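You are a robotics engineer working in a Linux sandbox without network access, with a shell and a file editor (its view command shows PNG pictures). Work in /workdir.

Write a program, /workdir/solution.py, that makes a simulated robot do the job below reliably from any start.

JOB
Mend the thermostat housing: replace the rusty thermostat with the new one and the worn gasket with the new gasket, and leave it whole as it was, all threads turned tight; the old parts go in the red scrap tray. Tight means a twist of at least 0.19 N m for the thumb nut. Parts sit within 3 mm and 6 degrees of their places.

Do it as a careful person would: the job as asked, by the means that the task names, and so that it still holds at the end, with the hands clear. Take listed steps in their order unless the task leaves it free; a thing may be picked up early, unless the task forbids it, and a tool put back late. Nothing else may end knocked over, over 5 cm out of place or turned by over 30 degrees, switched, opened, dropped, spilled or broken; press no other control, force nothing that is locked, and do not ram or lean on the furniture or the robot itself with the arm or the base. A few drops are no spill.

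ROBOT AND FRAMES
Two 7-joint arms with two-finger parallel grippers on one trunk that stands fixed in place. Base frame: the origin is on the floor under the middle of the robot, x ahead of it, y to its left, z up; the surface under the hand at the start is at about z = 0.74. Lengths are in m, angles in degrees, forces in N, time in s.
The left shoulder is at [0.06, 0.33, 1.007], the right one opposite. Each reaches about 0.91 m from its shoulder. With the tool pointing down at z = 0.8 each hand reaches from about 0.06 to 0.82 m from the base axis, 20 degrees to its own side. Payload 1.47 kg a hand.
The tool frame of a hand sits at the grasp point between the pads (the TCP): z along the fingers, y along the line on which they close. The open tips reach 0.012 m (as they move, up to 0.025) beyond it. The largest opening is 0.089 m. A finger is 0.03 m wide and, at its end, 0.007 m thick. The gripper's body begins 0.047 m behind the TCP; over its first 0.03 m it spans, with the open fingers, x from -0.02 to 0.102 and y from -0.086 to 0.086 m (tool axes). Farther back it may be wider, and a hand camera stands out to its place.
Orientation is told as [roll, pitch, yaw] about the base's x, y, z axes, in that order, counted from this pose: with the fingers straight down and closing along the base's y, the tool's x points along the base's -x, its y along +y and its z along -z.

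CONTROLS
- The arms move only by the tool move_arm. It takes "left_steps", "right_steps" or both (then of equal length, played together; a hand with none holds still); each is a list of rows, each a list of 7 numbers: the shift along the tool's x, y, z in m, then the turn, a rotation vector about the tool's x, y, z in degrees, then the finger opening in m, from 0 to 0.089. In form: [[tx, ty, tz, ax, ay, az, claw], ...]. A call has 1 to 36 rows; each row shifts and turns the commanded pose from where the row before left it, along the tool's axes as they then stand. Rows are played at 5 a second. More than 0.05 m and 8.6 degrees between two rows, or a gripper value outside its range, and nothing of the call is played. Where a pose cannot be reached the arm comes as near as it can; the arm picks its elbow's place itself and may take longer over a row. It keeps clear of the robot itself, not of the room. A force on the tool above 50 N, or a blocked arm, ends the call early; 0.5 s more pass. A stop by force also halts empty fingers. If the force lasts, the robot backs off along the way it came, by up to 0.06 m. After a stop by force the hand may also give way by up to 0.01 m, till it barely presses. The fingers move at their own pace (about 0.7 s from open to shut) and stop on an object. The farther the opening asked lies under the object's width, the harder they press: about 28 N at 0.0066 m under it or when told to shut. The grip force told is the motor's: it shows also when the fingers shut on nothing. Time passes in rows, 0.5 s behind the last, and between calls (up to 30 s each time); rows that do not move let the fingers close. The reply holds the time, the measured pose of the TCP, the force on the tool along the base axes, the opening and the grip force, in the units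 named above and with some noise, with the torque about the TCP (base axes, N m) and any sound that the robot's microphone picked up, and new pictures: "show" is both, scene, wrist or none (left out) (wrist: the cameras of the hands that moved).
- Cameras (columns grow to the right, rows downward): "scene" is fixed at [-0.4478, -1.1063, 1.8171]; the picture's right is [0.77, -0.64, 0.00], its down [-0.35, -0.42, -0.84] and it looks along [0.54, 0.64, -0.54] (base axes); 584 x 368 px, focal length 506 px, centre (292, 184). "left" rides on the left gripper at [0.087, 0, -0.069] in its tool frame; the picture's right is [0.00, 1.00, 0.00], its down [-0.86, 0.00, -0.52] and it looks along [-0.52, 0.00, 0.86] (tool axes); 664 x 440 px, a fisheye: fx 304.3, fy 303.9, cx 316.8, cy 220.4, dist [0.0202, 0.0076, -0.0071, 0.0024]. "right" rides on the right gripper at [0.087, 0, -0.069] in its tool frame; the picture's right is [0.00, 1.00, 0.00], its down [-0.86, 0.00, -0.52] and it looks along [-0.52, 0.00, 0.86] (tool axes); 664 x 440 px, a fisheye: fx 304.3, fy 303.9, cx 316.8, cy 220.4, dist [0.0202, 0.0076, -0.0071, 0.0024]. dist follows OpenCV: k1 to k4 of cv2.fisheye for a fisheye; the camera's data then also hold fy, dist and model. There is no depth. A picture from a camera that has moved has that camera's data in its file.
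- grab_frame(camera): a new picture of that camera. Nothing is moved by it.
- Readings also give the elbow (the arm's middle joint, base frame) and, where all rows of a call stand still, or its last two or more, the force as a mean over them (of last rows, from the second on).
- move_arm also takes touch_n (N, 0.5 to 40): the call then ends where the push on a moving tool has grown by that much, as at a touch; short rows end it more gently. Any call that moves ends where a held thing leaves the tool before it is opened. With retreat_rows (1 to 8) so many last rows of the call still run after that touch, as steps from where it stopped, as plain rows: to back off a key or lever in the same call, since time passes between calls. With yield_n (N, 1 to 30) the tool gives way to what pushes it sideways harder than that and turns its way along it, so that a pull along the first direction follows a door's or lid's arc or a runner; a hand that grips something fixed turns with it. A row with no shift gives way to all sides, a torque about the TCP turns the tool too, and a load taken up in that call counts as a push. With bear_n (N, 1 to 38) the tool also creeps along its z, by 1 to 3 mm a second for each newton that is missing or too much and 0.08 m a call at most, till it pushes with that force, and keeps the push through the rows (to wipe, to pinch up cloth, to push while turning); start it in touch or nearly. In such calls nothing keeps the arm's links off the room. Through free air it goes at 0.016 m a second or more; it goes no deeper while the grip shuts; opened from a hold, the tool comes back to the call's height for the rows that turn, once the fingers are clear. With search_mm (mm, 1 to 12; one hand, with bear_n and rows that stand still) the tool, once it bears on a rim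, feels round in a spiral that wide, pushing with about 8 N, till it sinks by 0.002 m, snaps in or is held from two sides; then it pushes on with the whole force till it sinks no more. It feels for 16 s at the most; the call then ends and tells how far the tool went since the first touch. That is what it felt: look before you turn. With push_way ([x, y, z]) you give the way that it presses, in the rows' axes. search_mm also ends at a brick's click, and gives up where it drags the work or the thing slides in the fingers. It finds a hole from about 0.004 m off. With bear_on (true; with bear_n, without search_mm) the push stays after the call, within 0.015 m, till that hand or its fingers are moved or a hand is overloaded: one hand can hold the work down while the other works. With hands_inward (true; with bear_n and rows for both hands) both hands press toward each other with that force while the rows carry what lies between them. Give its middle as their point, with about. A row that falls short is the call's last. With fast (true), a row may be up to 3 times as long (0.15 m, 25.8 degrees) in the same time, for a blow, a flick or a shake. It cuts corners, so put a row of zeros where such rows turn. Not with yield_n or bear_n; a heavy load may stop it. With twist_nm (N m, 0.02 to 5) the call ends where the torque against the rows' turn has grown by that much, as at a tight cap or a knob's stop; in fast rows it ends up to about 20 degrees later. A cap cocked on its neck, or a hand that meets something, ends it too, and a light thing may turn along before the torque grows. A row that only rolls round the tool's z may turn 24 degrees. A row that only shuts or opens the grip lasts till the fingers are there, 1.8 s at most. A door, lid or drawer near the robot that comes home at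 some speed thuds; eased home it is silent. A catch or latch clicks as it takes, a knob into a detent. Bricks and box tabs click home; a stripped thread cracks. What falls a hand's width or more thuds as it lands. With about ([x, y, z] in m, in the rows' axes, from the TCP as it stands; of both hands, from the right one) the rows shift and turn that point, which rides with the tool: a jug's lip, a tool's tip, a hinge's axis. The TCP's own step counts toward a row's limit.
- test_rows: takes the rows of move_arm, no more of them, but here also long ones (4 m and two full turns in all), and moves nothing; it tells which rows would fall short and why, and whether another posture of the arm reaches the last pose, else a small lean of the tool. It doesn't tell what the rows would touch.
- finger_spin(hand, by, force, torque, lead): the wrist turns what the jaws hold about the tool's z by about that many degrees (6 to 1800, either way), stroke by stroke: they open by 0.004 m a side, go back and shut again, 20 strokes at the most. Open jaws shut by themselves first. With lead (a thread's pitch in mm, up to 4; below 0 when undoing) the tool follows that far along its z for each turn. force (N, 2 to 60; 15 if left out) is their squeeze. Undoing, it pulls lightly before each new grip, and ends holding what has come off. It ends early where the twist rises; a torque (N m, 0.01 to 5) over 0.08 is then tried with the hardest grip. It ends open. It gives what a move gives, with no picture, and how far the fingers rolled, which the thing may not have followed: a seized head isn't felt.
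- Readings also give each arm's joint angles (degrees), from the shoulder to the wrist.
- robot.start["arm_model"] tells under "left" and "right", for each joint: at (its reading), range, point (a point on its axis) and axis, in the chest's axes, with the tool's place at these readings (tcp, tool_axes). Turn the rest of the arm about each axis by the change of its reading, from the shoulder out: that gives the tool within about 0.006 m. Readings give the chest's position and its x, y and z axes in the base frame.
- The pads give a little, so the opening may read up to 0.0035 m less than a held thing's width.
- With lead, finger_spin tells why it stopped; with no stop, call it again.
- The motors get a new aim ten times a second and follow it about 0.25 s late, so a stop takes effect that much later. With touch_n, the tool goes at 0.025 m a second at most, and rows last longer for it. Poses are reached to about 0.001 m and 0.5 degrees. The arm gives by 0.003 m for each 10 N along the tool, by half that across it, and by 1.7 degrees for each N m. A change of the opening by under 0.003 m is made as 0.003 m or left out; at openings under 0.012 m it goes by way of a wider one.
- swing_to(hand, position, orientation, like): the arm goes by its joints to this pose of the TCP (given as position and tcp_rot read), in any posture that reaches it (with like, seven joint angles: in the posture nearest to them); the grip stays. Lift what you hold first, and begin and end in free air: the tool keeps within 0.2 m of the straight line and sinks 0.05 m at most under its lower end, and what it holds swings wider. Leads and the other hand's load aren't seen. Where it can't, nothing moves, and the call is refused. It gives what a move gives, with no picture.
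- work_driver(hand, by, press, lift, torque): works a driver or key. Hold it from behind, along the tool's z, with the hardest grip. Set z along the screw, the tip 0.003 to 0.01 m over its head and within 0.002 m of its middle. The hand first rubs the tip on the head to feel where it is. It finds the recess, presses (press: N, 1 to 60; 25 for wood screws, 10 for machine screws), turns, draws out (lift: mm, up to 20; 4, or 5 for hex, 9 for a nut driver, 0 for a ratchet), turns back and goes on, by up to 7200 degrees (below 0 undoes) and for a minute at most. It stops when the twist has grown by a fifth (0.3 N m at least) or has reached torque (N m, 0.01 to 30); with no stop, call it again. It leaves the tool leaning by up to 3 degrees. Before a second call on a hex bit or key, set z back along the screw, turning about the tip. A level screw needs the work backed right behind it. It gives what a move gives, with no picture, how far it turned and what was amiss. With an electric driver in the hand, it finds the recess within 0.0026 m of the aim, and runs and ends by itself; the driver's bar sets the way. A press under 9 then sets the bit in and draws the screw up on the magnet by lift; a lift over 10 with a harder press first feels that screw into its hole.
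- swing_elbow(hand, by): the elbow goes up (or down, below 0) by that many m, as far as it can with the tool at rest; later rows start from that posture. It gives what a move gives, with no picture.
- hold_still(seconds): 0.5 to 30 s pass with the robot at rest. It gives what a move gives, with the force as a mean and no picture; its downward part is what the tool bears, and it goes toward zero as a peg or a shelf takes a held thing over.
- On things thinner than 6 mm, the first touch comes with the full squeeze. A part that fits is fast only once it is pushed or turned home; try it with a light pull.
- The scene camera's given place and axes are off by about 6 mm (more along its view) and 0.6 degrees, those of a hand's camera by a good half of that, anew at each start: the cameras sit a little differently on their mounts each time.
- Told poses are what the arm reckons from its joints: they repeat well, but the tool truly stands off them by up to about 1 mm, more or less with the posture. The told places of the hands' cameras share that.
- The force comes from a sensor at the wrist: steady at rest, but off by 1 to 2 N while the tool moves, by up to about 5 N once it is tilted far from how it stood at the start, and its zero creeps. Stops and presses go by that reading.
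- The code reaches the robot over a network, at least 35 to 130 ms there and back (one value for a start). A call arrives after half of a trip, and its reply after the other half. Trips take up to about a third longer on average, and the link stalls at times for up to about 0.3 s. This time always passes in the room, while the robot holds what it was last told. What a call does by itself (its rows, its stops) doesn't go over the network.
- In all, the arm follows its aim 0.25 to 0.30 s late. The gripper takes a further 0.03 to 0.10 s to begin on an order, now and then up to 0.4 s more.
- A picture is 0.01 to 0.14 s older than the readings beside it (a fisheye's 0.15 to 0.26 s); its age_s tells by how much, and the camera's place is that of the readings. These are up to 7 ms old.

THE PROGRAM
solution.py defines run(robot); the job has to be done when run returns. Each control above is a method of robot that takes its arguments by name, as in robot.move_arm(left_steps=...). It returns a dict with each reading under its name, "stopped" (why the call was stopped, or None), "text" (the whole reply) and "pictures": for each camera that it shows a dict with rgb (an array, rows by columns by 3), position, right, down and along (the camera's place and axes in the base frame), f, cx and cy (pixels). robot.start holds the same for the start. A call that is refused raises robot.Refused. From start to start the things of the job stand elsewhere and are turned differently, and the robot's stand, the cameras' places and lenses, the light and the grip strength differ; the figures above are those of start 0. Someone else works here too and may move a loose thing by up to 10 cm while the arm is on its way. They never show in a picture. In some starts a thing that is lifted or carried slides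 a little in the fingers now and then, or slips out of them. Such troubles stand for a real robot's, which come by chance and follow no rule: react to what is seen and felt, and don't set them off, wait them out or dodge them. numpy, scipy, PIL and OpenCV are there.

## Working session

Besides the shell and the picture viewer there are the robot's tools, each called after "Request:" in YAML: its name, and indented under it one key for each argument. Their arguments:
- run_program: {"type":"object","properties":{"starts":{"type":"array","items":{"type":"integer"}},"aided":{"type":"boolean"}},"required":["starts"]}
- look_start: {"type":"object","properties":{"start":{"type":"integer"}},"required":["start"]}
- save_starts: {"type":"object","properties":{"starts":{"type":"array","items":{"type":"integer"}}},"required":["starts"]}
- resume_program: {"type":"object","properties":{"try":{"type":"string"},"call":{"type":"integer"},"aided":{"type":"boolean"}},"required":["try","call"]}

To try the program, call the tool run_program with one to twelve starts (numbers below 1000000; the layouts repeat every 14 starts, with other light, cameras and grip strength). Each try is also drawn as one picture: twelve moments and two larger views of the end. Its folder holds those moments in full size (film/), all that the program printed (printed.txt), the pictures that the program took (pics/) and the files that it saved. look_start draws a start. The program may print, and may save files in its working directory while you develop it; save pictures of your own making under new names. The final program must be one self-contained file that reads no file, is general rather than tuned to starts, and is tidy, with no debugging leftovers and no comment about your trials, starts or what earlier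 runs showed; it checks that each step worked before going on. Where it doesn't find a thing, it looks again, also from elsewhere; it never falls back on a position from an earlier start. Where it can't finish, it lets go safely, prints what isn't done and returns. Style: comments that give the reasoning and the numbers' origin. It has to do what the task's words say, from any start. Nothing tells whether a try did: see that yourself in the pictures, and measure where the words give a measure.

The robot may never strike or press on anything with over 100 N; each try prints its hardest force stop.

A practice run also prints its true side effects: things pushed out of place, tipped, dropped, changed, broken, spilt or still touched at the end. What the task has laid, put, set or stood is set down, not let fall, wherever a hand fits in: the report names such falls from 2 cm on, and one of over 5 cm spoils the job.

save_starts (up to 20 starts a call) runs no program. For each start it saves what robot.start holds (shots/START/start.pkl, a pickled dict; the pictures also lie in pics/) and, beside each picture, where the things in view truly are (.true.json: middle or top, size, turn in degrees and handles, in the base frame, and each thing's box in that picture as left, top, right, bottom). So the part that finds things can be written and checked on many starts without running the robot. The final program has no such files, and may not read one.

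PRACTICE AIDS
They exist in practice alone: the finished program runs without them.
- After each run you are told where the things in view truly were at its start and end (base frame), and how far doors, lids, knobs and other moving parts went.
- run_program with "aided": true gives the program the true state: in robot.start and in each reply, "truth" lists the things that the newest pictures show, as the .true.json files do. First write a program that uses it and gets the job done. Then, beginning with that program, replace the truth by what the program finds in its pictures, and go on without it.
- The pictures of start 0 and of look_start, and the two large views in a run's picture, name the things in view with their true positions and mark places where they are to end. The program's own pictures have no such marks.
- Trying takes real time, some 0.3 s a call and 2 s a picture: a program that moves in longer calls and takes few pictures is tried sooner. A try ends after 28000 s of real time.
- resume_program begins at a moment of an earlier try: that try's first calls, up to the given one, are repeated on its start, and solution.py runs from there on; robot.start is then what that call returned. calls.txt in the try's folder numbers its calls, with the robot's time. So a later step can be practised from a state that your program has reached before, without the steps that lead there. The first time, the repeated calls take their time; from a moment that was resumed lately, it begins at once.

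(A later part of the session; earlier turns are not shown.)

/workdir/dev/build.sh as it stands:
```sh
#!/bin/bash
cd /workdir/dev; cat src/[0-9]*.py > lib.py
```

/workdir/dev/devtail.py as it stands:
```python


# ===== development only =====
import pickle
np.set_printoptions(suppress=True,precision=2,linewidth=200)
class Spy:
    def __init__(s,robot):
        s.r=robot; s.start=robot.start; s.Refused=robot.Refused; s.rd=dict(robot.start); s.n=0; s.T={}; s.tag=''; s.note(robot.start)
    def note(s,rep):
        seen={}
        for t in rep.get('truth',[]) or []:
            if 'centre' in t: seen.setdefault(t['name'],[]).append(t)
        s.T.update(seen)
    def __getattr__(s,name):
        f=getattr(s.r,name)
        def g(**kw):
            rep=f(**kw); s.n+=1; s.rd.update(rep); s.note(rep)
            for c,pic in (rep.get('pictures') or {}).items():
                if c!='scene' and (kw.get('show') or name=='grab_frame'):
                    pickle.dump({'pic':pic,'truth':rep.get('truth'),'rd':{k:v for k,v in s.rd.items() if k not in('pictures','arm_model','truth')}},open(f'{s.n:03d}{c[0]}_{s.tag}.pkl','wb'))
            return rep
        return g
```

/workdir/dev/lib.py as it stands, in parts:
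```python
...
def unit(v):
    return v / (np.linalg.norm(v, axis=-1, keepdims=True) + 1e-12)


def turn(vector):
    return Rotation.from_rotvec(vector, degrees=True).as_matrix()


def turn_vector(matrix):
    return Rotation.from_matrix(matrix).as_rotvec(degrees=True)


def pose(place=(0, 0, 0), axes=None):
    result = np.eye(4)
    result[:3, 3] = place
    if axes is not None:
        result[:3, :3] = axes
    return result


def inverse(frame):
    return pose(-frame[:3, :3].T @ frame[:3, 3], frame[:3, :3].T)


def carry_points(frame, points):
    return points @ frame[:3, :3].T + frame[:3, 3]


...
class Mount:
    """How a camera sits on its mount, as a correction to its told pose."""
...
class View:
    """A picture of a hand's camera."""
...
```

```bash
cd /workdir; ls runs/013_start5; cat runs/013_start{5,12}/printed.txt
```

```text
004l_s0.pkl
009l_c0.pkl
014l_c1.pkl
016l_c2.pkl
023l_c3.pkl
027r_s0.pkl
032r_c0.pkl
037r_c1.pkl
039r_c2.pkl
044r_c3.pkl
048r_g0.pkl
050r_g1.pkl
054r_t0.pkl
calls.txt
film
film.png
pics
printed.txt
solution.py
s0 5.9 [-0.6  0.3 -0.5] [ 0.4  0.3 -0.3] [  36.9  -22.5  -21.2  121.5   -9.4   70.1 -120.9] [0.02 0.38 1.3 ]
c0 13.1 [0.2 1.  0.3] [-0.3  0.1 -0.4] [ 0.5 -0.5  0.5] [-0.5  0.1 -0.9] [-0.5  0.1 -0.7] [ 47.2  25.8 -10.3  81.    4.5  73.6 -83.5] [0.19 0.21 1.25]
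c1 19.8 [-0.1 -0.1 -0.4] [ 0.   0.  -0.5] [-0.1  0.  -0.5] [-0.1  0.  -0.5] [-0.1  0.  -0.5] [ 58.4  24.9 -26.5  84.6  11.5  73.1  20.7] [0.17 0.2  1.25]
c2 24.1 [ 0.3 -0.  -0.3] [ 0.  -0.3 -0.3] [ 71.   26.  -44.2  88.2  18.7  73.3 124.4] [0.15 0.19 1.25]
c3 36.8 [0.  0.1 1.1] [-0.2  0.2 -0.1] [-0.1  0.2  0. ] [-0.1  0.2  0. ] [-0.1  0.2  0. ] [  50.8    1.9   -8.9  122.8    0.4   55.3 -165.5] [0.11 0.29 1.3 ]
s0 45.9 [ 0.5 -0.1  0. ] [-0.   0.1 -0.2] [  30.4  -18.7  -36.8  115.9  -13.4   69.7 -154. ] [ 0.03 -0.39  1.3 ]
c0 52.0 [ 0.2  0.5 -0.5] [0.  0.  0.7] [-0.2  0.1 -0.4] [-0.1  0.1 -0.4] [-0.1  0.1 -0.3] [  44.5   15.9  -13.4   95.2    3.6   69.2 -119.9] [ 0.16 -0.25  1.27]
c1 59.0 [ 0.2 -0.6  0.1] [-0.8  0.1  0.3] [0.5 0.1 0.3] [0.2 0.1 0.3] [0.3 0.  0.3] [ 58.3  17.7 -29.7  94.7   9.2  70.1  -3.5] [ 0.15 -0.23  1.27]
c2 63.6 [ 0.4 -0.2  0.1] [ 0.4 -0.4 -0.3] [ 70.1  15.7 -46.1 100.5  12.2  68.7 110.5] [ 0.14 -0.23  1.28]
c3 68.5 [-0.5 -0.1 -0.2] [-0.1  0.1  0. ] [-0.1  0.1 -0.1] [ 0.9 -0.7  0.1] [ 0.8 -0.6  0. ] [ 80.9  -9.8 -48.1 128.6  -8.6  58.1 157.7] [ 0.1  -0.35  1.3 ]
g0 75.8 [0.1 0.3 1.7] [-0.1  0.   0.7] [ 149.6  -16.2 -161.9   91.7   -5.1   73.1  -11.5] [ 0.18 -0.38  1.27]
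g1 78.0 [ 0.6 -0.4  1.2] [ 0.1 -0.4  0.8] [ 133.6  -16.9 -148.3  117.5  -12.    48.4   -7.8] [ 0.17 -0.4   1.27]
t0 85.0 [ 0.1 -0.5  0.4] [ 0.1 -0.3  0.4] [ 141.5  -17.4 -126.3  102.5  -15.1   67.8 -130.1] [ 0.18 -0.37  1.28]
real 97.171382188797
s0 8.2 [-0.3 -1.2  0.2] [ 0.2 -0.2  0.1] [ 123.5  -14.2 -128.6   89.3  -12.6   72.1 -144. ] [0.15 0.39 1.28]
c0 14.2 [ 0.4  0.6 -0.2] [-0.2 -0.2  0.1] [-0.2 -0.2  0.1] [-0.2 -0.2  0.1] [ 0.3 -0.5  0.4] [ 169.5  -44.2 -132.1   63.   -31.3   84.8  -88.9] [0.29 0.33 1.19]
c1 21.1 [ 0.7 -0.2 -0.3] [0.  0.7 1.1] [ 0.8  0.  -0.3] [-0.8 -0.5 -0.4] [-0.6 -0.4 -0.1] [ 166.8  -42.4 -132.5   65.9  -30.1   83.6   19.6] [0.29 0.34 1.2 ]
c2 25.4 [ 0.4 -0.3  0.5] [ 0.6 -0.4  0.5] [ 164.9  -40.6 -134.2   68.   -28.    82.1  127.1] [0.28 0.35 1.21]
c3 30.8 [ 0.5 -0.1 -0.4] [ 0.5 -0.2  0.9] [ 0.4 -0.1 -0.8] [-0.8  0.2  0.4] [-0.7  0.2  0.4] [ 150.7  -13.2 -135.3  113.   -11.    58.1  170.7] [0.17 0.35 1.28]
s0 39.1 [ 0.4 -0.3  0.1] [ 0.2  0.2 -0.6] [  30.    16.3  -24.7   82.1    7.5   73.2 -154.6] [ 0.18 -0.28  1.27]
c0 45.1 [-0.12 -0.31  1.1 ] [-0.02  0.79 -1.7 ] [ 0.48 -0.71  0.8 ] [-0.22  0.69 -0.6 ] [-0.12  0.59 -0.2 ] [  47.7   46.7  -16.8   53.3   13.7   65.6 -116.1] [ 0.24 -0.16  1.17]
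c1 52.1 [-1.12  0.39 -0.1 ] [-0.02  0.29  0.  ] [-0.12  0.29  0.  ] [-0.12  0.29  0.  ] [-0.12  0.29  0.  ] [ 55.5  49.5 -33.8  52.7  28.1  67.9  -1.6] [ 0.23 -0.14  1.16]
c2 56.7 [-0.37  0.67  0.1 ] [-0.57  0.27  0.3 ] [ 58.6  53.7 -48.4  51.5  41.   71.6 111.8] [ 0.23 -0.13  1.15]
c3 61.8 [-0.2  0.4  1.2] [-0.1  0.2 -0.7] [ 0.  -0.  -0.2] [ 0.  -0.  -0.1] [ 0.  -0.  -0.1] [ 65.9  53.6 -54.5  57.8  40.9  85.4 142.1] [ 0.2  -0.12  1.16]
g0 66.5 [-0.11 -0.11  0.4 ] [-0.21 -0.21  0.1 ] [ 26.7  50.6 -43.5  51.   35.6  72.4  44.7] [ 0.3  -0.25  1.16]
g1 69.0 [-0.53  0.14 -0.4 ] [-0.33  0.24 -0.1 ] [ 28.7  61.6 -41.   51.8  37.9  71.   47.2] [ 0.32 -0.23  1.11]
t0 77.4 [-0.2  1.1  0.3] [-0.4  1.2 -0.1] [  58.9    2.5  -17.1  113.7    0.6   63.9 -108.2] [ 0.11 -0.28  1.3 ]
t1 81.7 [0.2 0.1 0.7] [-0.3  0.3  0.8] [ 69.2  17.3 -29.8 113.8  10.9  51.7  -2.4] [ 0.13 -0.22  1.27]
real 103.48803305625916
```

```bash
cd /workdir/dev/src; cat > 30_hand.py <<'EOF'


# ---------------------------------------------------------------------------
# The arms
# ---------------------------------------------------------------------------

DOWN = np.diag([-1.0, 1.0, -1.0])  # the tool's axes at roll, pitch and yaw 0
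WIDE = 0.089
STILL = np.zeros(6)


def tool_down(place, yaw):
    return pose(place, turn(Z * yaw) @ DOWN)


class Arm:
    """The joints of one arm, from robot.start["arm_model"]."""

    def __init__(self, start, name):
        model = start["arm_model"][name]
        self.side = 1 if name == "left" else -1
        chest = pose(start["chest position"], np.array(start["chest axes"]).T)
        self.at, self.range = np.array(model["at"]), np.array(model["range"])
        self.points = carry_points(chest, np.array(model["point"]))
        self.axes = unit(np.array(model["axis"]) @ chest[:3, :3].T)
        self.home = chest @ pose(model["tcp"], Rotation.from_matrix(np.array(model["tool_axes"]).T).as_matrix())
        self.shoulder = self.points[0]

    def chain(self, joints):
        """The tool's pose at these joint angles, and each joint's point and axis."""
        moved, points, axes = np.eye(4), [], []
        for point, axis, spin in zip(self.points, self.axes, turn(self.axes * (joints - self.at)[:, None])):
            points.append(carry_points(moved, point))
            axes.append(moved[:3, :3] @ axis)
            moved = moved @ pose(point - spin @ point, spin)
        return moved @ self.home, np.array(points), np.array(axes)

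    def posture(self, tool):
        """Joint angles for a tool pose with the elbow up, or None if out of reach.

        The third joint sets the elbow. It is turned aside only where the last joint
        would otherwise stand at its stop."""
        out = tool[:3, 3] - 0.247 * tool[:3, 2] - self.shoulder  # the wrist is 0.247 m behind the TCP
        if not 0.3 < np.linalg.norm(out) < 0.73:
            return None
        heading = np.degrees(np.arctan2(out[1], out[0]))
        wound = np.degrees(np.arctan2(-out @ tool[:3, 1], -out @ tool[:3, 0])) % 360 - 180
        free = [0, 1, 3, 4, 5, 6]
        for elbow in (0, 25, -25):
            joints = np.array([-self.side * heading, 20, elbow, 90, 0, 70, self.side * wound])
            for _ in range(15):
                now, points, axes = self.chain(joints)
                miss = np.r_[tool[:3, 3] - now[:3, 3], np.radians(turn_vector(tool[:3, :3] @ now[:3, :3].T))]
                if np.abs(miss).max() < 1e-4:
                    break
                rates = np.hstack([np.cross(axes, now[:3, 3] - points), axes])[free].T
                step = np.degrees(np.linalg.lstsq(rates, miss, rcond=None)[0])
                joints[free] += step / max(1, np.abs(step).max() / 25)
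            else:
                return None
            joints[6] = (joints[6] + 180) % 360 - 180
            # The elbow is straight near 25 degrees and the wrist at 0: both are stayed away from.
            if joints[3] < 46 or joints[5] < 15:
                return None
            if np.all((joints > self.range[:, 0] + 4) & (joints < self.range[:, 1] - 4)):
                return joints
        return None


class Hand:
    """One arm in motion. It keeps track of the commanded pose, from which all rows count."""

    def __init__(self, robot, name, readings):
        self.robot, self.name, self.readings = robot, name, readings
        self.arm = Arm(robot.start, name)
        self.mount = Mount()
        self.aim = self.tool()
        self.opening = min(self.read("width"), WIDE)

    def read(self, what):
        return np.array(self.readings[f"{self.name}_{what}"], float)

    def tool(self):
        axes = Rotation.from_euler("xyz", self.read("tcp_rot"), degrees=True).as_matrix()
        return pose(self.read("position"), axes @ DOWN)

    def call(self, control, **options):
        reply = getattr(self.robot, control)(**options)
        self.readings.update(reply)
        return reply

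    def play(self, rows, **options):
        """Play rows (shift, turn and, if it differs from the present one, opening); True if stopped early."""
        steps = [[float(value) for value in (*row, self.opening)[:7]] for row in rows]
        stopped = self.call("move_arm", **{f"{self.name}_steps": steps}, **options)["stopped"]
        if stopped:
            self.aim = self.tool()
        else:
            for row in steps:
                self.aim = self.aim @ pose(row[:3], turn(row[3:6]))
        return bool(stopped)

    def rows_to(self, goal, step=0.03):
        change = inverse(self.aim) @ goal
        shift, spin = change[:3, 3], turn_vector(change[:3, :3])
        count = max(1, int(np.ceil(max(np.linalg.norm(shift) / step, np.linalg.norm(spin) / 8))))
        return [(*(turn(-spin * k / count) @ shift / count), *(spin / count)) for k in range(count)]

    def swing(self, goal, joints):
        angles = Rotation.from_matrix(goal[:3, :3] @ DOWN).as_euler("xyz", degrees=True)
        reply = self.call("swing_to", hand=self.name, position=goal[:3, 3].tolist(),
                          orientation=angles.tolist(), like=joints.tolist())
        self.aim = self.tool() if reply["stopped"] else goal
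        return bool(reply["stopped"])

    def look(self):
        """A picture. It is up to 0.26 s old, so the arm first gets time to come to rest."""
        self.play([STILL], show="wrist")
        picture = self.readings["pictures"][self.name]
        return View(picture, self.mount, self.tool(), self.read("width"))
EOF
cd ..; ./build.sh; cat lib.py devtail.py > ../solution.py; cat >> ../solution.py <<'EOF'
def run(robot):
    robot=Spy(robot); rd=dict(robot.start); t0=time.time(); T=robot.T
    L,R=Hand(robot,'left',rd),Hand(robot,'right',rd)
    out=open('log.txt','w')
    def sw(h,p,yaw,tilt=(0,0,0)):
        G=pose(p,turn(np.array(tilt,float))@tool_down(p,yaw)[:3,:3]); t1=time.time(); q=h.arm.posture(G); t1=time.time()-t1; t=rd['t']; q0=h.read('joint angles')
        if q is None: print(h.name,p,yaw,'no',file=out); return
        zs=[h.arm.chain(q0+(q-q0)*k)[0][2,3] for k in np.linspace(0,1,9)]
        try: h.swing(G,q)
        except robot.Refused as e: print('refused',e,file=out); return
        e=(h.tool()[:3,3]-G[:3,3])*1000; dt=rd['t']-t; j=h.read('joint angles')
        h.play([STILL]*2)
        print(h.name,p,yaw,'ik %.3f dt %.1f maxdq %.0f'%(t1,dt,np.abs(q-q0).max()),'q',q.round(),'dj',(j-q).round(1),'e',e,(h.tool()[:3,3]-G[:3,3])*1000,'z',min(zs).round(3),max(zs).round(3),rd['stopped'],file=out)
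    sw(R,[0.38,-0.35,1.05],-90)
    for p,y in (([0.6,0.12,1.0],60),([0.6,0.12,1.0],300),([0.45,0.25,0.88],40),([0.45,0.25,0.88],2),([0.45,0.25,0.88],-12),([0.6,0.42,0.88],180),([0.7,0.0,0.96],180),([0.4,0.2,0.9],90),([0.35,0.33,1.05],180)): sw(L,p,y)
    sw(R,[0.8,0.015,0.95],-90,(10,-22,0)); sw(R,[0.5,-0.2,0.9],-90,(0,40,0)); sw(R,[0.5,-0.2,0.9],-90,(40,0,0)); sw(R,[0.34,-0.3,0.9],-200)
    print(rd['text'],file=out)
EOF
```

```text
(no output)
```

Request:
run_program:
  starts: [0]
  aided: true

```text
start 0: the program ran to its end; ended at 45 s after 22 calls; force stops 0; side effects: none; picture: runs/014_start0/film.png
truly, at the start (base frame, m): new thermostat middle [0.439, -0.057, 0.763], turned 178.0 degrees; new gasket middle [0.487, -0.345, 0.746], turned -150.0 degrees; water outlet middle [0.65, 0.12, 0.855], turned -90.0 degrees; thumb nut middle [0.645, 0.174, 0.834], turned -90.0 degrees; thumb nut middle [0.645, 0.066, 0.834], turned -90.0 degrees; worn gasket middle [0.645, 0.12, 0.81], turned -90.0 degrees; red scrap tray top [0.567, 0.419, 0.744], turned -60.0 degrees; red scrap tray middle [0.567, 0.419, 0.752], turned -60.0 degrees; ribbed board middle [0.499, -0.25, 0.748], turned -69.0 degrees; drilled block middle [0.625, -0.09, 0.756], turned -90.0 degrees
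truly, at the end (base frame, m): new thermostat middle [0.439, -0.057, 0.763], turned 178.0 degrees; new gasket middle [0.487, -0.345, 0.746], turned -150.0 degrees; water outlet middle [0.65, 0.12, 0.855], turned -90.0 degrees; thumb nut middle [0.645, 0.174, 0.834], turned -90.0 degrees; thumb nut middle [0.645, 0.066, 0.834], turned -90.0 degrees; worn gasket middle [0.645, 0.12, 0.81], turned -90.0 degrees; red scrap tray top [0.567, 0.419, 0.744], turned -60.0 degrees; belt pulley middle [0.393, -0.318, 0.749], turned -71.0 degrees; ribbed board middle [0.499, -0.25, 0.748], turned -69.0 degrees; drilled block middle [0.625, -0.09, 0.756], turned -90.0 degrees; red scrap tray middle [0.567, 0.419, 0.752], turned -60.0 degrees
```

```bash
cd /workdir; head -15 runs/014_start0/log.txt
```

```text
right [0.38, -0.35, 1.05] -90 ik 0.001 dt 1.9 maxdq 48 q [ -4. -31.   0. 132.   0.  79. -94.] dj [-0.7  0.   0.6  0.1  0.2 -0.1 -0.1] e [-0.1 -0.1 -0.2] [ 0.  -0.2 -0.1] z 1.05 1.131 None
left [0.6, 0.12, 1.0] 60 ik 0.001 dt 2.7 maxdq 57 q [ 21.  21.   0.  85.  -0.  75. -99.] dj [-0.7  0.1  0.8 -0.1 -0.3  0.2 -0. ] e [0.  0.3 0. ] [0.1 0.3 0.1] z 1.0 1.135 None
left [0.6, 0.12, 1.0] 300 ik 0.001 dt 6.2 maxdq 240 q [ 21.  21.   0.  85.  -0.  75. 141.] dj [ 2.2 -0.3 -2.7  0.4  1.  -0.3 -0.5] e [-0.4  0.   0.2] [-0.4 -0.1  0.2] z 1.0 1.0 None
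left [0.45, 0.25, 0.88] 40 ik 0.001 dt 6.1 maxdq 269 q [  12.   -6.    0.  140.   -0.   47. -128.] dj [-0.4 -0.1  0.2  0.2  0.3 -0.1 -0.4] e [ 0.   0.2 -0.3] [ 0.   0.2 -0.3] z 0.88 1.001 None
left [0.45, 0.25, 0.88] 2 ik 0.001 dt 1.6 maxdq 38 q [  12.   -6.    0.  140.   -0.   47. -166.] dj [ 2.  -0.  -2.1  0.1  0.   0.1  0. ] e [ 0.   0.2 -0.2] [ 0.   0.2 -0.2] z 0.88 0.88 None
left [0.45, 0.25, 0.88] -12 no
left [0.6, 0.42, 0.88] 180 ik 0.001 dt 3.8 maxdq 157 q [ -9.  20.   0. 106.  -0.  54.  -9.] dj [ 0.4  0.2 -0.6 -0.2  0.4  0.2 -0.2] e [ 0.   0.2 -0.4] [-0.1  0.1 -0.2] z 0.88 0.887 None
left [0.7, 0.0, 0.96] 180 no
left [0.4, 0.2, 0.9] 90 ik 0.001 dt 2.1 maxdq 59 q [ 21. -15.   0. 144.  -0.  51. -69.] dj [-0.  -0.1  0.   0.1  0.  -0.  -0.1] e [0.  0.3 0. ] [0.  0.2 0.1] z 0.88 0.905 None
left [0.35, 0.33, 1.05] 180 ik 0.001 dt 2.1 maxdq 69 q [ -0. -37.   0. 136.  -0.  81.  -0.] dj [-0.2  0.1  0.1 -0.1  0.1  0.1 -0.1] e [0.4 0.4 0.7] [0.4 0.2 0.3] z 0.9 1.05 None
right [0.8, 0.015, 0.95] -90 no
right [0.5, -0.2, 0.9] -90 ik 0.001 dt 2.2 maxdq 66 q [ 12.  35.   0.  81.   8. 103. -79.] dj [-1.2  0.2  1.8 -0.2 -0.6  0.1  0.8] e [ 0.1  0.6 -0.2] [0.1 0.2 0.3] z 0.9 1.049 None
right [0.5, -0.2, 0.9] -90 ik 0.001 dt 1.7 maxdq 49 q [   0.    4.    0.  129.   49.   58. -121.] dj [-0.4  0.1  0.4 -0.2  0.   0.1  0.1] e [ 0.4 -0.2  0.3] [0.4 0.  0.3] z 0.899 0.903 None
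right [0.34, -0.3, 0.9] -200 ik 0.002 dt 3.7 maxdq 147 q [  6. -34.   0. 159.   0.  55.  26.] dj [-0.6  0.   0.7  0.   0.4 -0.1 -0.3] e [-0.4  0.2 -0.2] [-0.3  0.2 -0.1] z 0.9 0.905 None
t: 45.1
```

```bash
cd /workdir; ls; ls dev dev/src runs; cat dev/build.sh; cat dev/src/00_head.py dev/src/10_shapes.py dev/src/15_models.py
```

```text
dev
pics
runs
shots
solution.py
start0
dev:
base.py
build.sh
devtail.py
dims.py
dv.py
geo.py
lib.py
maps.py
mont.py
src

dev/src:
00_head.py
10_shapes.py
15_models.py
17_gripper.py
20_view.py
25_fit.py
30_hand.py

runs:
002_start0
003_start0
004_start0
005_start0
006_start0
007_start0
008_start0
009_start0
010_start0
011_start0
012_start1
012_start2
012_start3
012_start4
013_start0
013_start10
013_start11
013_start12
013_start13
013_start5
013_start6
013_start7
013_start8
013_start9
014_start0
#!/bin/bash
cd /workdir/dev; cat src/[0-9]*.py > lib.py
import time
from collections import namedtuple

import cv2
import numpy as np
from scipy.optimize import least_squares
from scipy.spatial import ConvexHull
from scipy.spatial.transform import Rotation

MM = 0.001
BENCH = 0.74  # height of the bench top, from the job's description
X, Y, Z = np.eye(3)


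class Trouble(Exception):
    """A step that could not be done; the text says why."""


# ---------------------------------------------------------------------------
# Poses: 4 x 4 matrices, lengths in m, angles in degrees
# ---------------------------------------------------------------------------

def unit(v):
    return v / (np.linalg.norm(v, axis=-1, keepdims=True) + 1e-12)


def turn(vector):
    return Rotation.from_rotvec(vector, degrees=True).as_matrix()


def turn_vector(matrix):
    return Rotation.from_matrix(matrix).as_rotvec(degrees=True)


def pose(place=(0, 0, 0), axes=None):
    result = np.eye(4)
    result[:3, 3] = place
    if axes is not None:
        result[:3, :3] = axes
    return result


def inverse(frame):
    return pose(-frame[:3, :3].T @ frame[:3, 3], frame[:3, :3].T)


def carry_points(frame, points):
    return points @ frame[:3, :3].T + frame[:3, 3]


def shifted(frame, by):
    return pose(frame[:3, 3] + by, frame[:3, :3])


def angle_between(a, b):
    return np.degrees(np.arctan2(np.linalg.norm(np.cross(a, b)), np.dot(a, b)))


def swing_between(a, b):
    """The rotation vector of the shortest turn that takes direction a to b."""
    return unit(np.cross(a, b)) * angle_between(a, b)


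def nudged(frame, change, pivot):
    """frame shifted by change[:3] and turned by change[3:] about pivot, in its own axes."""
    axes = turn(change[3:])
    return frame @ pose(change[:3] + pivot - axes @ pivot, axes)


# ---------------------------------------------------------------------------
# Shapes: every thing is a few convex pieces, given in mm
# ---------------------------------------------------------------------------

def ring(radius, x=0.0, y=0.0, corners=32):
    a = np.arange(corners) * 2 * np.pi / corners
    return np.column_stack([x + radius * np.cos(a), y + radius * np.sin(a)])


def level(outline, z):
    return np.column_stack([outline, np.full(len(outline), z)])


def prism(outline, low, high):
    return np.vstack([level(outline, low), level(outline, high)])


def box(xs, ys, zs):
    return np.array([(x, y, z) for x in xs for y in ys for z in zs], float)


def rounded(half_x, half_y, radius):
    return np.vstack([ring(radius, sx * (half_x - radius), sy * (half_y - radius), 16)
                      for sx in (-1, 1) for sy in (-1, 1)])


def tube(radius, start, end):
    start, end = np.array(start, float), np.array(end, float)
    circle = level(ring(radius), 0) @ turn(swing_between(Z, end - start)).T
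    return np.vstack([circle + start, circle + end])


class Piece:
    """The convex hull of some points, less round holes (x, y, radius) along z.

    A piece without a colour is only roughly known: it hides things and is kept
    clear of, but its edges are not looked for."""

    def __init__(self, points, colour=None, holes=()):
        self.points = np.asarray(points, float) * MM
        self.colour = colour
        self.holes = np.array(holes, float).reshape(-1, 3) * MM
        self.hull = ConvexHull(self.points)
        self.planes = np.unique(self.hull.equations.round(7), axis=0)
        self.middle = (self.points.min(0) + self.points.max(0)) / 2
        self.radius = np.linalg.norm(self.points - self.middle, axis=1).max()

    def gap(self, points):
        """How far points lie outside (never overrated); below 0 inside."""
        return (points @ self.planes[:, :3].T + self.planes[:, 3]).max(1)

    def hides(self, points, eye):
        """Which of the points this piece covers as seen from eye."""
        ray = eye - points
        near = np.linalg.norm(np.cross(unit(ray), self.middle - points), axis=1) < self.radius
        start, ray = points[near], ray[near]
        # 0.1 mm of slack keeps a point on the surface from hiding itself.
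        depth = start @ self.planes[:, :3].T + self.planes[:, 3] + 0.1 * MM
        rate = ray @ self.planes[:, :3].T
        reach = -depth / np.where(np.abs(rate) < 1e-12, 1e-12, rate)
        enter = np.where(rate <= -1e-12, reach, 0).max(1, initial=0)
        leave = np.where(rate > -1e-12, reach, 1).min(1, initial=1)
        hit = enter < leave
        for x, y, radius in self.holes:
            ends = [start[:, :2] + t[:, None] * ray[:, :2] - (x, y) for t in (enter, leave)]
            hit &= np.maximum(*(np.linalg.norm(e, axis=1) for e in ends)) > radius + 0.1 * MM
        near[near] = hit
        return near

    def edges(self, step):
        """Rows of: point on an edge, its direction, the normals of its two faces, length."""
        rows = []
        normals = self.hull.equations[:, :3]
        for face, neighbours in enumerate(self.hull.neighbors):
            for corner, other in enumerate(neighbours):
                if other > face and normals[face] @ normals[other] < 0.9999:
                    a, b = self.points[np.delete(self.hull.simplices[face], corner)]
                    length = np.linalg.norm(b - a)
                    count = max(1, round(length / step))
                    rows += [[*(a + (b - a) * (k + 0.5) / count), *unit(b - a),
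                              *normals[face], *normals[other], length / count] for k in range(count)]
        for x, y, radius in self.holes:
            count = max(16, round(2 * np.pi * radius / step))
            for out in level(ring(1, corners=count), 0):
                for z, side in ((self.points[:, 2].min(), -1), (self.points[:, 2].max(), 1)):
                    rows.append([*((x, y, z) + radius * out), *np.cross(Z, out),
                                 *(side * Z), *-out, 2 * np.pi * radius / count])
        return np.array(rows)


# Edge points that a camera sees, in the thing's frame. out points across the
# edge, away from the thing; rim marks the edges with background behind them.
Edges = namedtuple("Edges", "point out length colour rim")


def pick_edges(edges, which):
    return Edges(*(field[which] for field in edges))


class Shape:
    def __init__(self, pieces, step=2.5):
        self.pieces = pieces
        self.points = np.vstack([piece.points for piece in pieces])
        self.middle = (self.points.min(0) + self.points.max(0)) / 2
        self.radius = np.linalg.norm(self.points - self.middle, axis=1).max()
        rows, colours = [np.zeros((0, 13))], []
        for piece in pieces:
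            if piece.colour:
                found = piece.edges(step * MM)
                # Where pieces of one colour join there is no edge to be seen.
                for other in pieces:
                    if other is not piece and other.colour == piece.colour:
                        found = found[other.gap(found[:, :3]) > 0.05 * MM]
                rows.append(found)
                colours += [piece.colour] * len(found)
        self.rows, self.colours = np.vstack(rows), np.array(colours)

    def gap(self, points):
        return np.min([piece.gap(points) for piece in self.pieces], axis=0)

    def hides(self, points, eye):
        return np.any([piece.hides(points, eye) for piece in self.pieces], axis=0)

    def seen_from(self, eye):
        point, along, one, two = (self.rows[:, k:k + 3] for k in (0, 3, 6, 9))
        sight = eye - point
        facing = [(normal * sight).sum(1) > 0 for normal in (one, two)]
        rim = facing[0] != facing[1]
        # Faces that meet at over 30 degrees make a crease; the rest are facets of a curve.
        shown = rim | (facing[0] & facing[1] & ((one * two).sum(1) < 0.87))
        shown[shown] = ~self.hides(point[shown], eye)
        out = unit(np.cross(along, sight))
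        out *= np.where((out * (one + two)).sum(1) < 0, -1, 1)[:, None]
        length = self.rows[:, 12] * np.linalg.norm(np.cross(along, unit(sight)), axis=1)
        return pick_edges(Edges(point, out, length, self.colours, rim), shown)


# The sizes below were measured in pictures of the hand cameras. The housing's
# origin is on the bench under its bore, a part's in the middle of its underside;
# in place, all have the housing's axes: studs along y, spout toward x.
STUD = 54
FLANGE = np.vstack([ring(38, corners=48), ring(15, 0, STUD), ring(15, 0, -STUD)])
STUD_HOLES = [(0, STUD, 4.75), (0, -STUD, 4.75)]

HOUSING = Shape(
    [Piece(prism(rounded(60, 100, 8), 0, 8), "black"),
     Piece(prism(FLANGE, 54, 64), "grey", [(0, 0, 28)]),
     Piece(prism(ring(33), 8, 60)),
     Piece(box((-12, 12), (-50, 50), (8, 54))),
     Piece(tube(11, (-60, 0, 30), (60, 0, 30)))]
    + [Piece(prism(ring(4, 0, y, 16), 64, 86), "grey") for y in (-STUD, STUD)]
    + [Piece(prism(ring(9, x, y, 12), 8, 15)) for x in (-47, 47) for y in (-87, 87)], step=4)


def gasket_shape(colour):
    return Shape([Piece(prism(FLANGE, 0, 4), colour, STUD_HOLES + [(0, 0, 25)])]
                 + [Piece(box((s * near, s * 56), (-9, 9), (0, high)), colour)
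                    for s in (-1, 1) for near, high in ((30, 4), (47, 12))])


def thermostat_shape(metal, dome):
    return Shape([Piece(prism(ring(27, corners=48), 27, 30), metal),
                  Piece(np.vstack([level(ring(17), 30), level(ring(14), 35), level(ring(7), 39)]), dome),
                  Piece(np.vstack([box((-6, 6), (-20, 20), (30,)), box((-6, 6), (-11, 11), (47,))]), metal),
                  Piece(prism(ring(15), 0, 27))], step=2)


OUTLET = Shape([Piece(prism(FLANGE, 0, 10), "grey", STUD_HOLES),
                Piece(np.vstack([level(ring(29), 10), level(ring(25), 24), level(ring(17), 35)])),
                Piece(prism(ring(17), 30, 55), "grey"),
                Piece(tube(17, (0, 0, 52), (33, 0, 82)), "grey")])
NUT = Shape([Piece(prism(ring(9), 0, 20), "brass"), Piece(prism(ring(13), 20, 32), "black")], step=1.5)
TRAY = Shape([Piece(prism(rounded(110, 75, 12), 0, 24), "red")], step=10)
# The leaflet is a tent card; its origin is the middle of its front edge.
LEAFLET = Shape([Piece(np.vstack([box((0, 193), (-210, 210), (0,)), box((132,), (-210, 210), (265,))]),
                       "grey")], step=15)
```

```bash
cd /workdir; cat dev/src/17_gripper.py dev/src/20_view.py dev/src/25_fit.py
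```

```text
def finger_tip(opening):
    """How far the tips reach beyond the TCP: 12 mm when open, 25 mm when shut, along an arc."""
    return np.interp(opening, (0, 0.02, 0.035, 0.06, 0.075, 0.089), (0.025, 0.025, 0.024, 0.0205, 0.017, 0.012))


def finger_boxes(opening):
    """Corners of the fingers and their links in the tool frame."""
    tip, half = finger_tip(opening) / MM, opening / 2 / MM
    boxes = []
    for side in (-1, 1):
        for x, out, near, far in ((15, (0, 7), 0, 18), (15, (0, 11), 18, 38), (19, (0, 19), 38, 55), (19, (0, 34), 55, 72)):
            boxes.append(box((-x, x), [side * (half + y) for y in out], (tip - near, tip - far)) * MM)
    return boxes


# ---------------------------------------------------------------------------
# Pictures
# ---------------------------------------------------------------------------

def ramp(value, low, high):
    return np.clip((value - low) / (high - low), 0, 1)


def sample(image, pixels):
    """The image's values at pixels (any shape, last axis column and row)."""
    flat = pixels.reshape(-1, 2).astype(np.float32)
    grid = np.resize(flat, (len(flat) // 1024 + 1, 1024, 2))
    values = cv2.remap(image, grid, None, cv2.INTER_LINEAR, borderMode=cv2.BORDER_REPLICATE)
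    return values.reshape(-1, *image.shape[2:])[:len(flat)].reshape(pixels.shape[:-1] + image.shape[2:])


class Mount:
    """How a camera sits on its mount, as a correction to its told pose."""

    def __init__(self):
        self.change = np.zeros(6)


class View:
    """A picture of a hand's camera."""

    def __init__(self, picture, mount, tool, opening):
        self.picture, self.mount, self.tool = picture, mount, tool
        axes = np.array([picture["right"], picture["down"], picture["along"]], float).T
        self.told = pose(picture["position"], Rotation.from_matrix(axes).as_matrix())
        self.rgb = cv2.GaussianBlur(picture["rgb"].astype(np.float32), (0, 0), 0.8)
        self.clear = self.find_clear(opening)
        self.colours = self.find_colours()
        # Square roots of brightness: the grain is then about as strong in dark as in light.
        self.tone = np.sqrt(self.rgb)

    def camera(self, change=None):
        return nudged(self.told, self.mount.change if change is None else change, np.zeros(3))

    def project(self, points, change=None):
        """Pixels of points of the base frame, by OpenCV's fisheye model."""
        x, y, z = np.moveaxis(carry_points(inverse(self.camera(change)), points), -1, 0)
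        radius = np.hypot(x, y) + 1e-12
        angle = np.arctan2(radius, z)
        k, square = self.picture["dist"], np.minimum(angle, 1.3) ** 2
        bent = angle * (1 + square * (k[0] + square * (k[1] + square * (k[2] + square * k[3])))) / radius
        return np.stack([self.picture["cx"] + self.picture["f"] * bent * x,
                         self.picture["cy"] + self.picture["fy"] * bent * y], -1)

    def find_clear(self, opening):
        """1 where neither the lens's black rim nor the gripper is in the picture."""
        rows, columns = self.rgb.shape[:2]
        clear = np.zeros((rows, columns), np.float32)
        cv2.circle(clear, (round(self.picture["cx"]), round(self.picture["cy"])), round(1.08 * self.picture["f"]), 1, -1)
        clear[:3], clear[-50:], clear[:, :3], clear[:, -3:] = 0, 0, 0, 0
        for corners in finger_boxes(opening):
            pixels = self.project(carry_points(self.tool, corners)).round().astype(np.int32)
            cv2.fillConvexPoly(clear, cv2.convexHull(pixels), 0)
        return cv2.erode(clear, np.ones((9, 9)))

    def find_colours(self):
        """For each colour, a map of how much the pixels look like it (0 to 1).

        Light and colour cast differ between cameras, so all is judged against the
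        green of the bench, which fills most of any picture. Logarithms of ratios
        stay the same in a shadow; the 10 added tames the grain of dark pixels."""
        red, green, blue = np.moveaxis(np.log(self.rgb + 10), -1, 0)
        warm, cold, light = red - green, blue - green, (red + green + blue) / 3
        bench = (self.clear > 0) & (warm + cold < -0.25) & (cold < 0.1) & (warm < 0)
        if not bench.any():
            raise Trouble("the bench is not in the picture")
        for _ in range(2):
            middle = [np.median(channel[bench]) for channel in (warm, cold, light)]
            bench = (self.clear > 0) & (np.hypot(warm - middle[0], cold - middle[1]) < 0.12)
        warm, cold, light = warm - middle[0], cold - middle[1], light - middle[2]
        # Measured (warm, cold): grey things (0.18, 0.16), the new gasket (-0.23, 0.52),
        # the tray (1.1, 0.1), brass (0.45, -0.45), wood (0.4, -0.16), rust (0.3 to 0.55, 0).
        thing = np.maximum(ramp(np.hypot(warm, cold), 0.10, 0.20), ramp(-light, 0.8, 1.1))
        grey = thing * ramp(np.hypot(warm - 0.18, cold - 0.16), 0.24, 0.14)
        red = ramp(warm, 0.7, 0.95)
        return {"thing": thing, "grey": grey, "red": red,
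                "black": grey * ramp(light, 0.0, -0.3),
                "blue": ramp(cold - warm, 0.25, 0.55),
                "brass": ramp(-cold, 0.15, 0.35),
                "rust": thing * (1 - red) * ramp(warm - cold, 0.1, 0.25) * ramp(light, 0.0, -0.3)}


# ---------------------------------------------------------------------------
# Finding a shape in pictures
# ---------------------------------------------------------------------------

RANDOM = np.random.default_rng(0)


def visible_edges(shape, frame, view, covers=(), most=400):
    """The edges of a shape at frame that none of covers, (shape, frame) pairs, hides."""
    eye = view.camera()[:3, 3]
    edges = shape.seen_from(carry_points(inverse(frame), eye))
    for other, where in covers:
        back = inverse(where)
        edges = pick_edges(edges, ~other.hides(carry_points(back @ frame, edges.point), carry_points(back, eye)))
    return pick_edges(edges, RANDOM.permutation(len(edges.point))[:most])


def likeness(view, edges, frames, across):
    """For each of frames, how well the picture shows the edges there (at best near 1).

    It compares the pixels that lie `across` pixels to either side of each edge: the
    inner one should have the piece's colour, the outer one not, and at least they
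    should differ. Each colour counts alike, so that a small brass sleeve is missed
    as much as a big black head."""
    if not len(edges.point):
        return np.zeros(len(frames))
    step = across * np.linalg.norm(frames[0, :3, 3] - view.told[:3, 3]) / view.picture["f"]
    inner, outer = (view.project((edges.point + side * step * edges.out) @ frames[:, :3, :3].transpose(0, 2, 1)
                                 + frames[:, None, :3, 3]) for side in (-1, 1))
    weight = sample(view.clear, (inner + outer) / 2) * edges.length
    differ = ramp(np.linalg.norm(sample(view.tone, inner) - sample(view.tone, outer), axis=-1), 0.3, 2)

    def mean(values, which):
        # What is mostly out of sight counts for less.
        return (values * weight[:, which]).sum(1) / np.maximum(weight[:, which].sum(1), 0.5 * edges.length[which].sum())

    scores = []
    for colour in set(edges.colour[edges.rim]):
        which = edges.rim & (edges.colour == colour)
        inside, outside = (sample(view.colours[colour], pixels[:, which]) for pixels in (inner, outer))
        scores.append(mean(inside * (1 - outside), which))
    return 0.7 * np.mean(scores or [0], axis=0) + 0.3 * mean(differ, slice(None))


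def settle(shape, frame, views, spread, covers=(), rounds=10):
    """The pose near frame that looks best, by a random search that narrows down.

    spread is how far off frame may be: three shifts and three turns in its own axes."""
    edges = [visible_edges(shape, frame, view, covers, 160) for view in views]
    pixel = np.mean([np.linalg.norm(frame[:3, 3] - v.told[:3, 3]) / v.picture["f"] for v in views])
    middle, scatter = np.zeros(6), np.eye(6)
    for _ in range(rounds):
        tries = RANDOM.multivariate_normal(middle, scatter, 200)
        tries[0] = middle
        changes = tries * spread
        frames = np.tile(np.eye(4), (len(tries), 1, 1))
        frames[:, :3, :3] = turn(changes[:, 3:])
        frames[:, :3, 3] = changes[:, :3] + shape.middle - frames[:, :3, :3] @ shape.middle
        frames = frame @ frames
        across = np.clip(np.std(changes[:, :3], axis=0).max() / pixel / 2, 1.5, 5)
        score = np.mean([likeness(v, e, frames, across) for v, e in zip(views, edges)], axis=0)
        best = tries[np.argsort(0.003 * (tries ** 2).sum(1) - score)[:20]]
        middle, scatter = best.mean(0), 0.3 * scatter + np.cov(best.T)
    return nudged(frame, middle * spread, shape.middle)


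def match_edges(shape, frame, view, covers, reach):
    """Look up to reach pixels to both sides of each edge for the true one.

    Gives the edge points, the pixels found, the normals there and weights."""
    edges = visible_edges(shape, frame, view, covers)
    pixels = view.project(carry_points(frame, edges.point))
    normal = view.project(carry_points(frame, edges.point + 0.2 * MM * edges.out)) - pixels
    length = edges.length * np.linalg.norm(normal, axis=1) / (0.2 * MM)
    normal = unit(normal)
    offsets = np.arange(-reach - 1, reach + 1.1, 0.5)
    line = pixels[:, None] + offsets[:, None] * normal[:, None]
    tangent = normal[:, None, ::-1] * (1, -1)
    profile = np.mean([sample(view.tone, line + k * tangent) for k in (-1, 0, 1)], axis=0)
    slope = np.linalg.norm(profile[:, 2:] - profile[:, :-2], axis=2)
    offsets, rows = offsets[2:-2], np.arange(len(pixels))
    peaks = slope[:, 1:-1] * (slope[:, 1:-1] >= np.maximum(slope[:, :-2], slope[:, 2:]))
    # Of two edges, the nearer is taken unless the other is much sharper.
    at = np.argmax(np.sqrt(peaks) * np.exp(-(offsets / reach) ** 2), axis=1)
    before, top, after = (slope[rows, at + k] for k in range(3))
    offset = offsets[at] + 0.25 * np.clip((after - before) / (2 * top - before - after + 1e-6), -1, 1)
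    found = pixels + offset[:, None] * normal
    usable = np.minimum(length, 6) * (sample(view.clear, found) > 0.99)
    return edges.point, found, normal, usable * ramp(peaks[rows, at], 0.15, 0.6), usable


Fit = namedtuple("Fit", "frame quality")
# The cameras are off by a good half of 6 mm and 0.6 degrees, more along their view.
MOUNT_SPREAD = np.array([3 * MM, 3 * MM, 5 * MM, 0.5, 0.5, 0.5])


def refine(shape, frame, views, spread, covers=(), mounts=(), reaches=(3, 2, 1.5)):
    """Fit the edges to a fraction of a pixel; with mounts, correct those cameras too.

    The quality is the share of the edges that lie within a pixel of a true one."""
    unknown = np.concatenate([np.zeros(6)] + [mount.change / MOUNT_SPREAD for mount in mounts])

    def unpack(values):
        for k, mount in enumerate(mounts, 1):
            mount.change = values[6 * k:6 * k + 6] * MOUNT_SPREAD
        return nudged(frame, values[:6] * spread, shape.middle)

    def misses(where):
        return np.concatenate([((view.project(carry_points(where, point)) - found) * normal).sum(1)
                               for view, (point, found, normal, _, _) in zip(views, matches)])

    def residuals(values):
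        miss = misses(unpack(values))
        # A stray match pulls less the farther off it is; neighbouring errors are
        # alike, so 10 pixels of edge count as one measurement good to 0.3 pixels.
        return np.concatenate([np.sqrt(weight / 10) / 0.3 * miss / (1 + (miss / (0.5 * reach)) ** 2) ** 0.35, values])

    for reach in reaches:
        matches = [match_edges(shape, unpack(unknown), view, covers, reach) for view in views]
        weight, usable = (np.concatenate([match[k] for match in matches]) for k in (3, 4))
        unknown = least_squares(residuals, unknown, max_nfev=8, diff_step=None).x
    fitted = unpack(unknown)
    return Fit(fitted, (weight * (np.abs(misses(fitted)) < 1)).sum() / (usable.sum() + 20))
```

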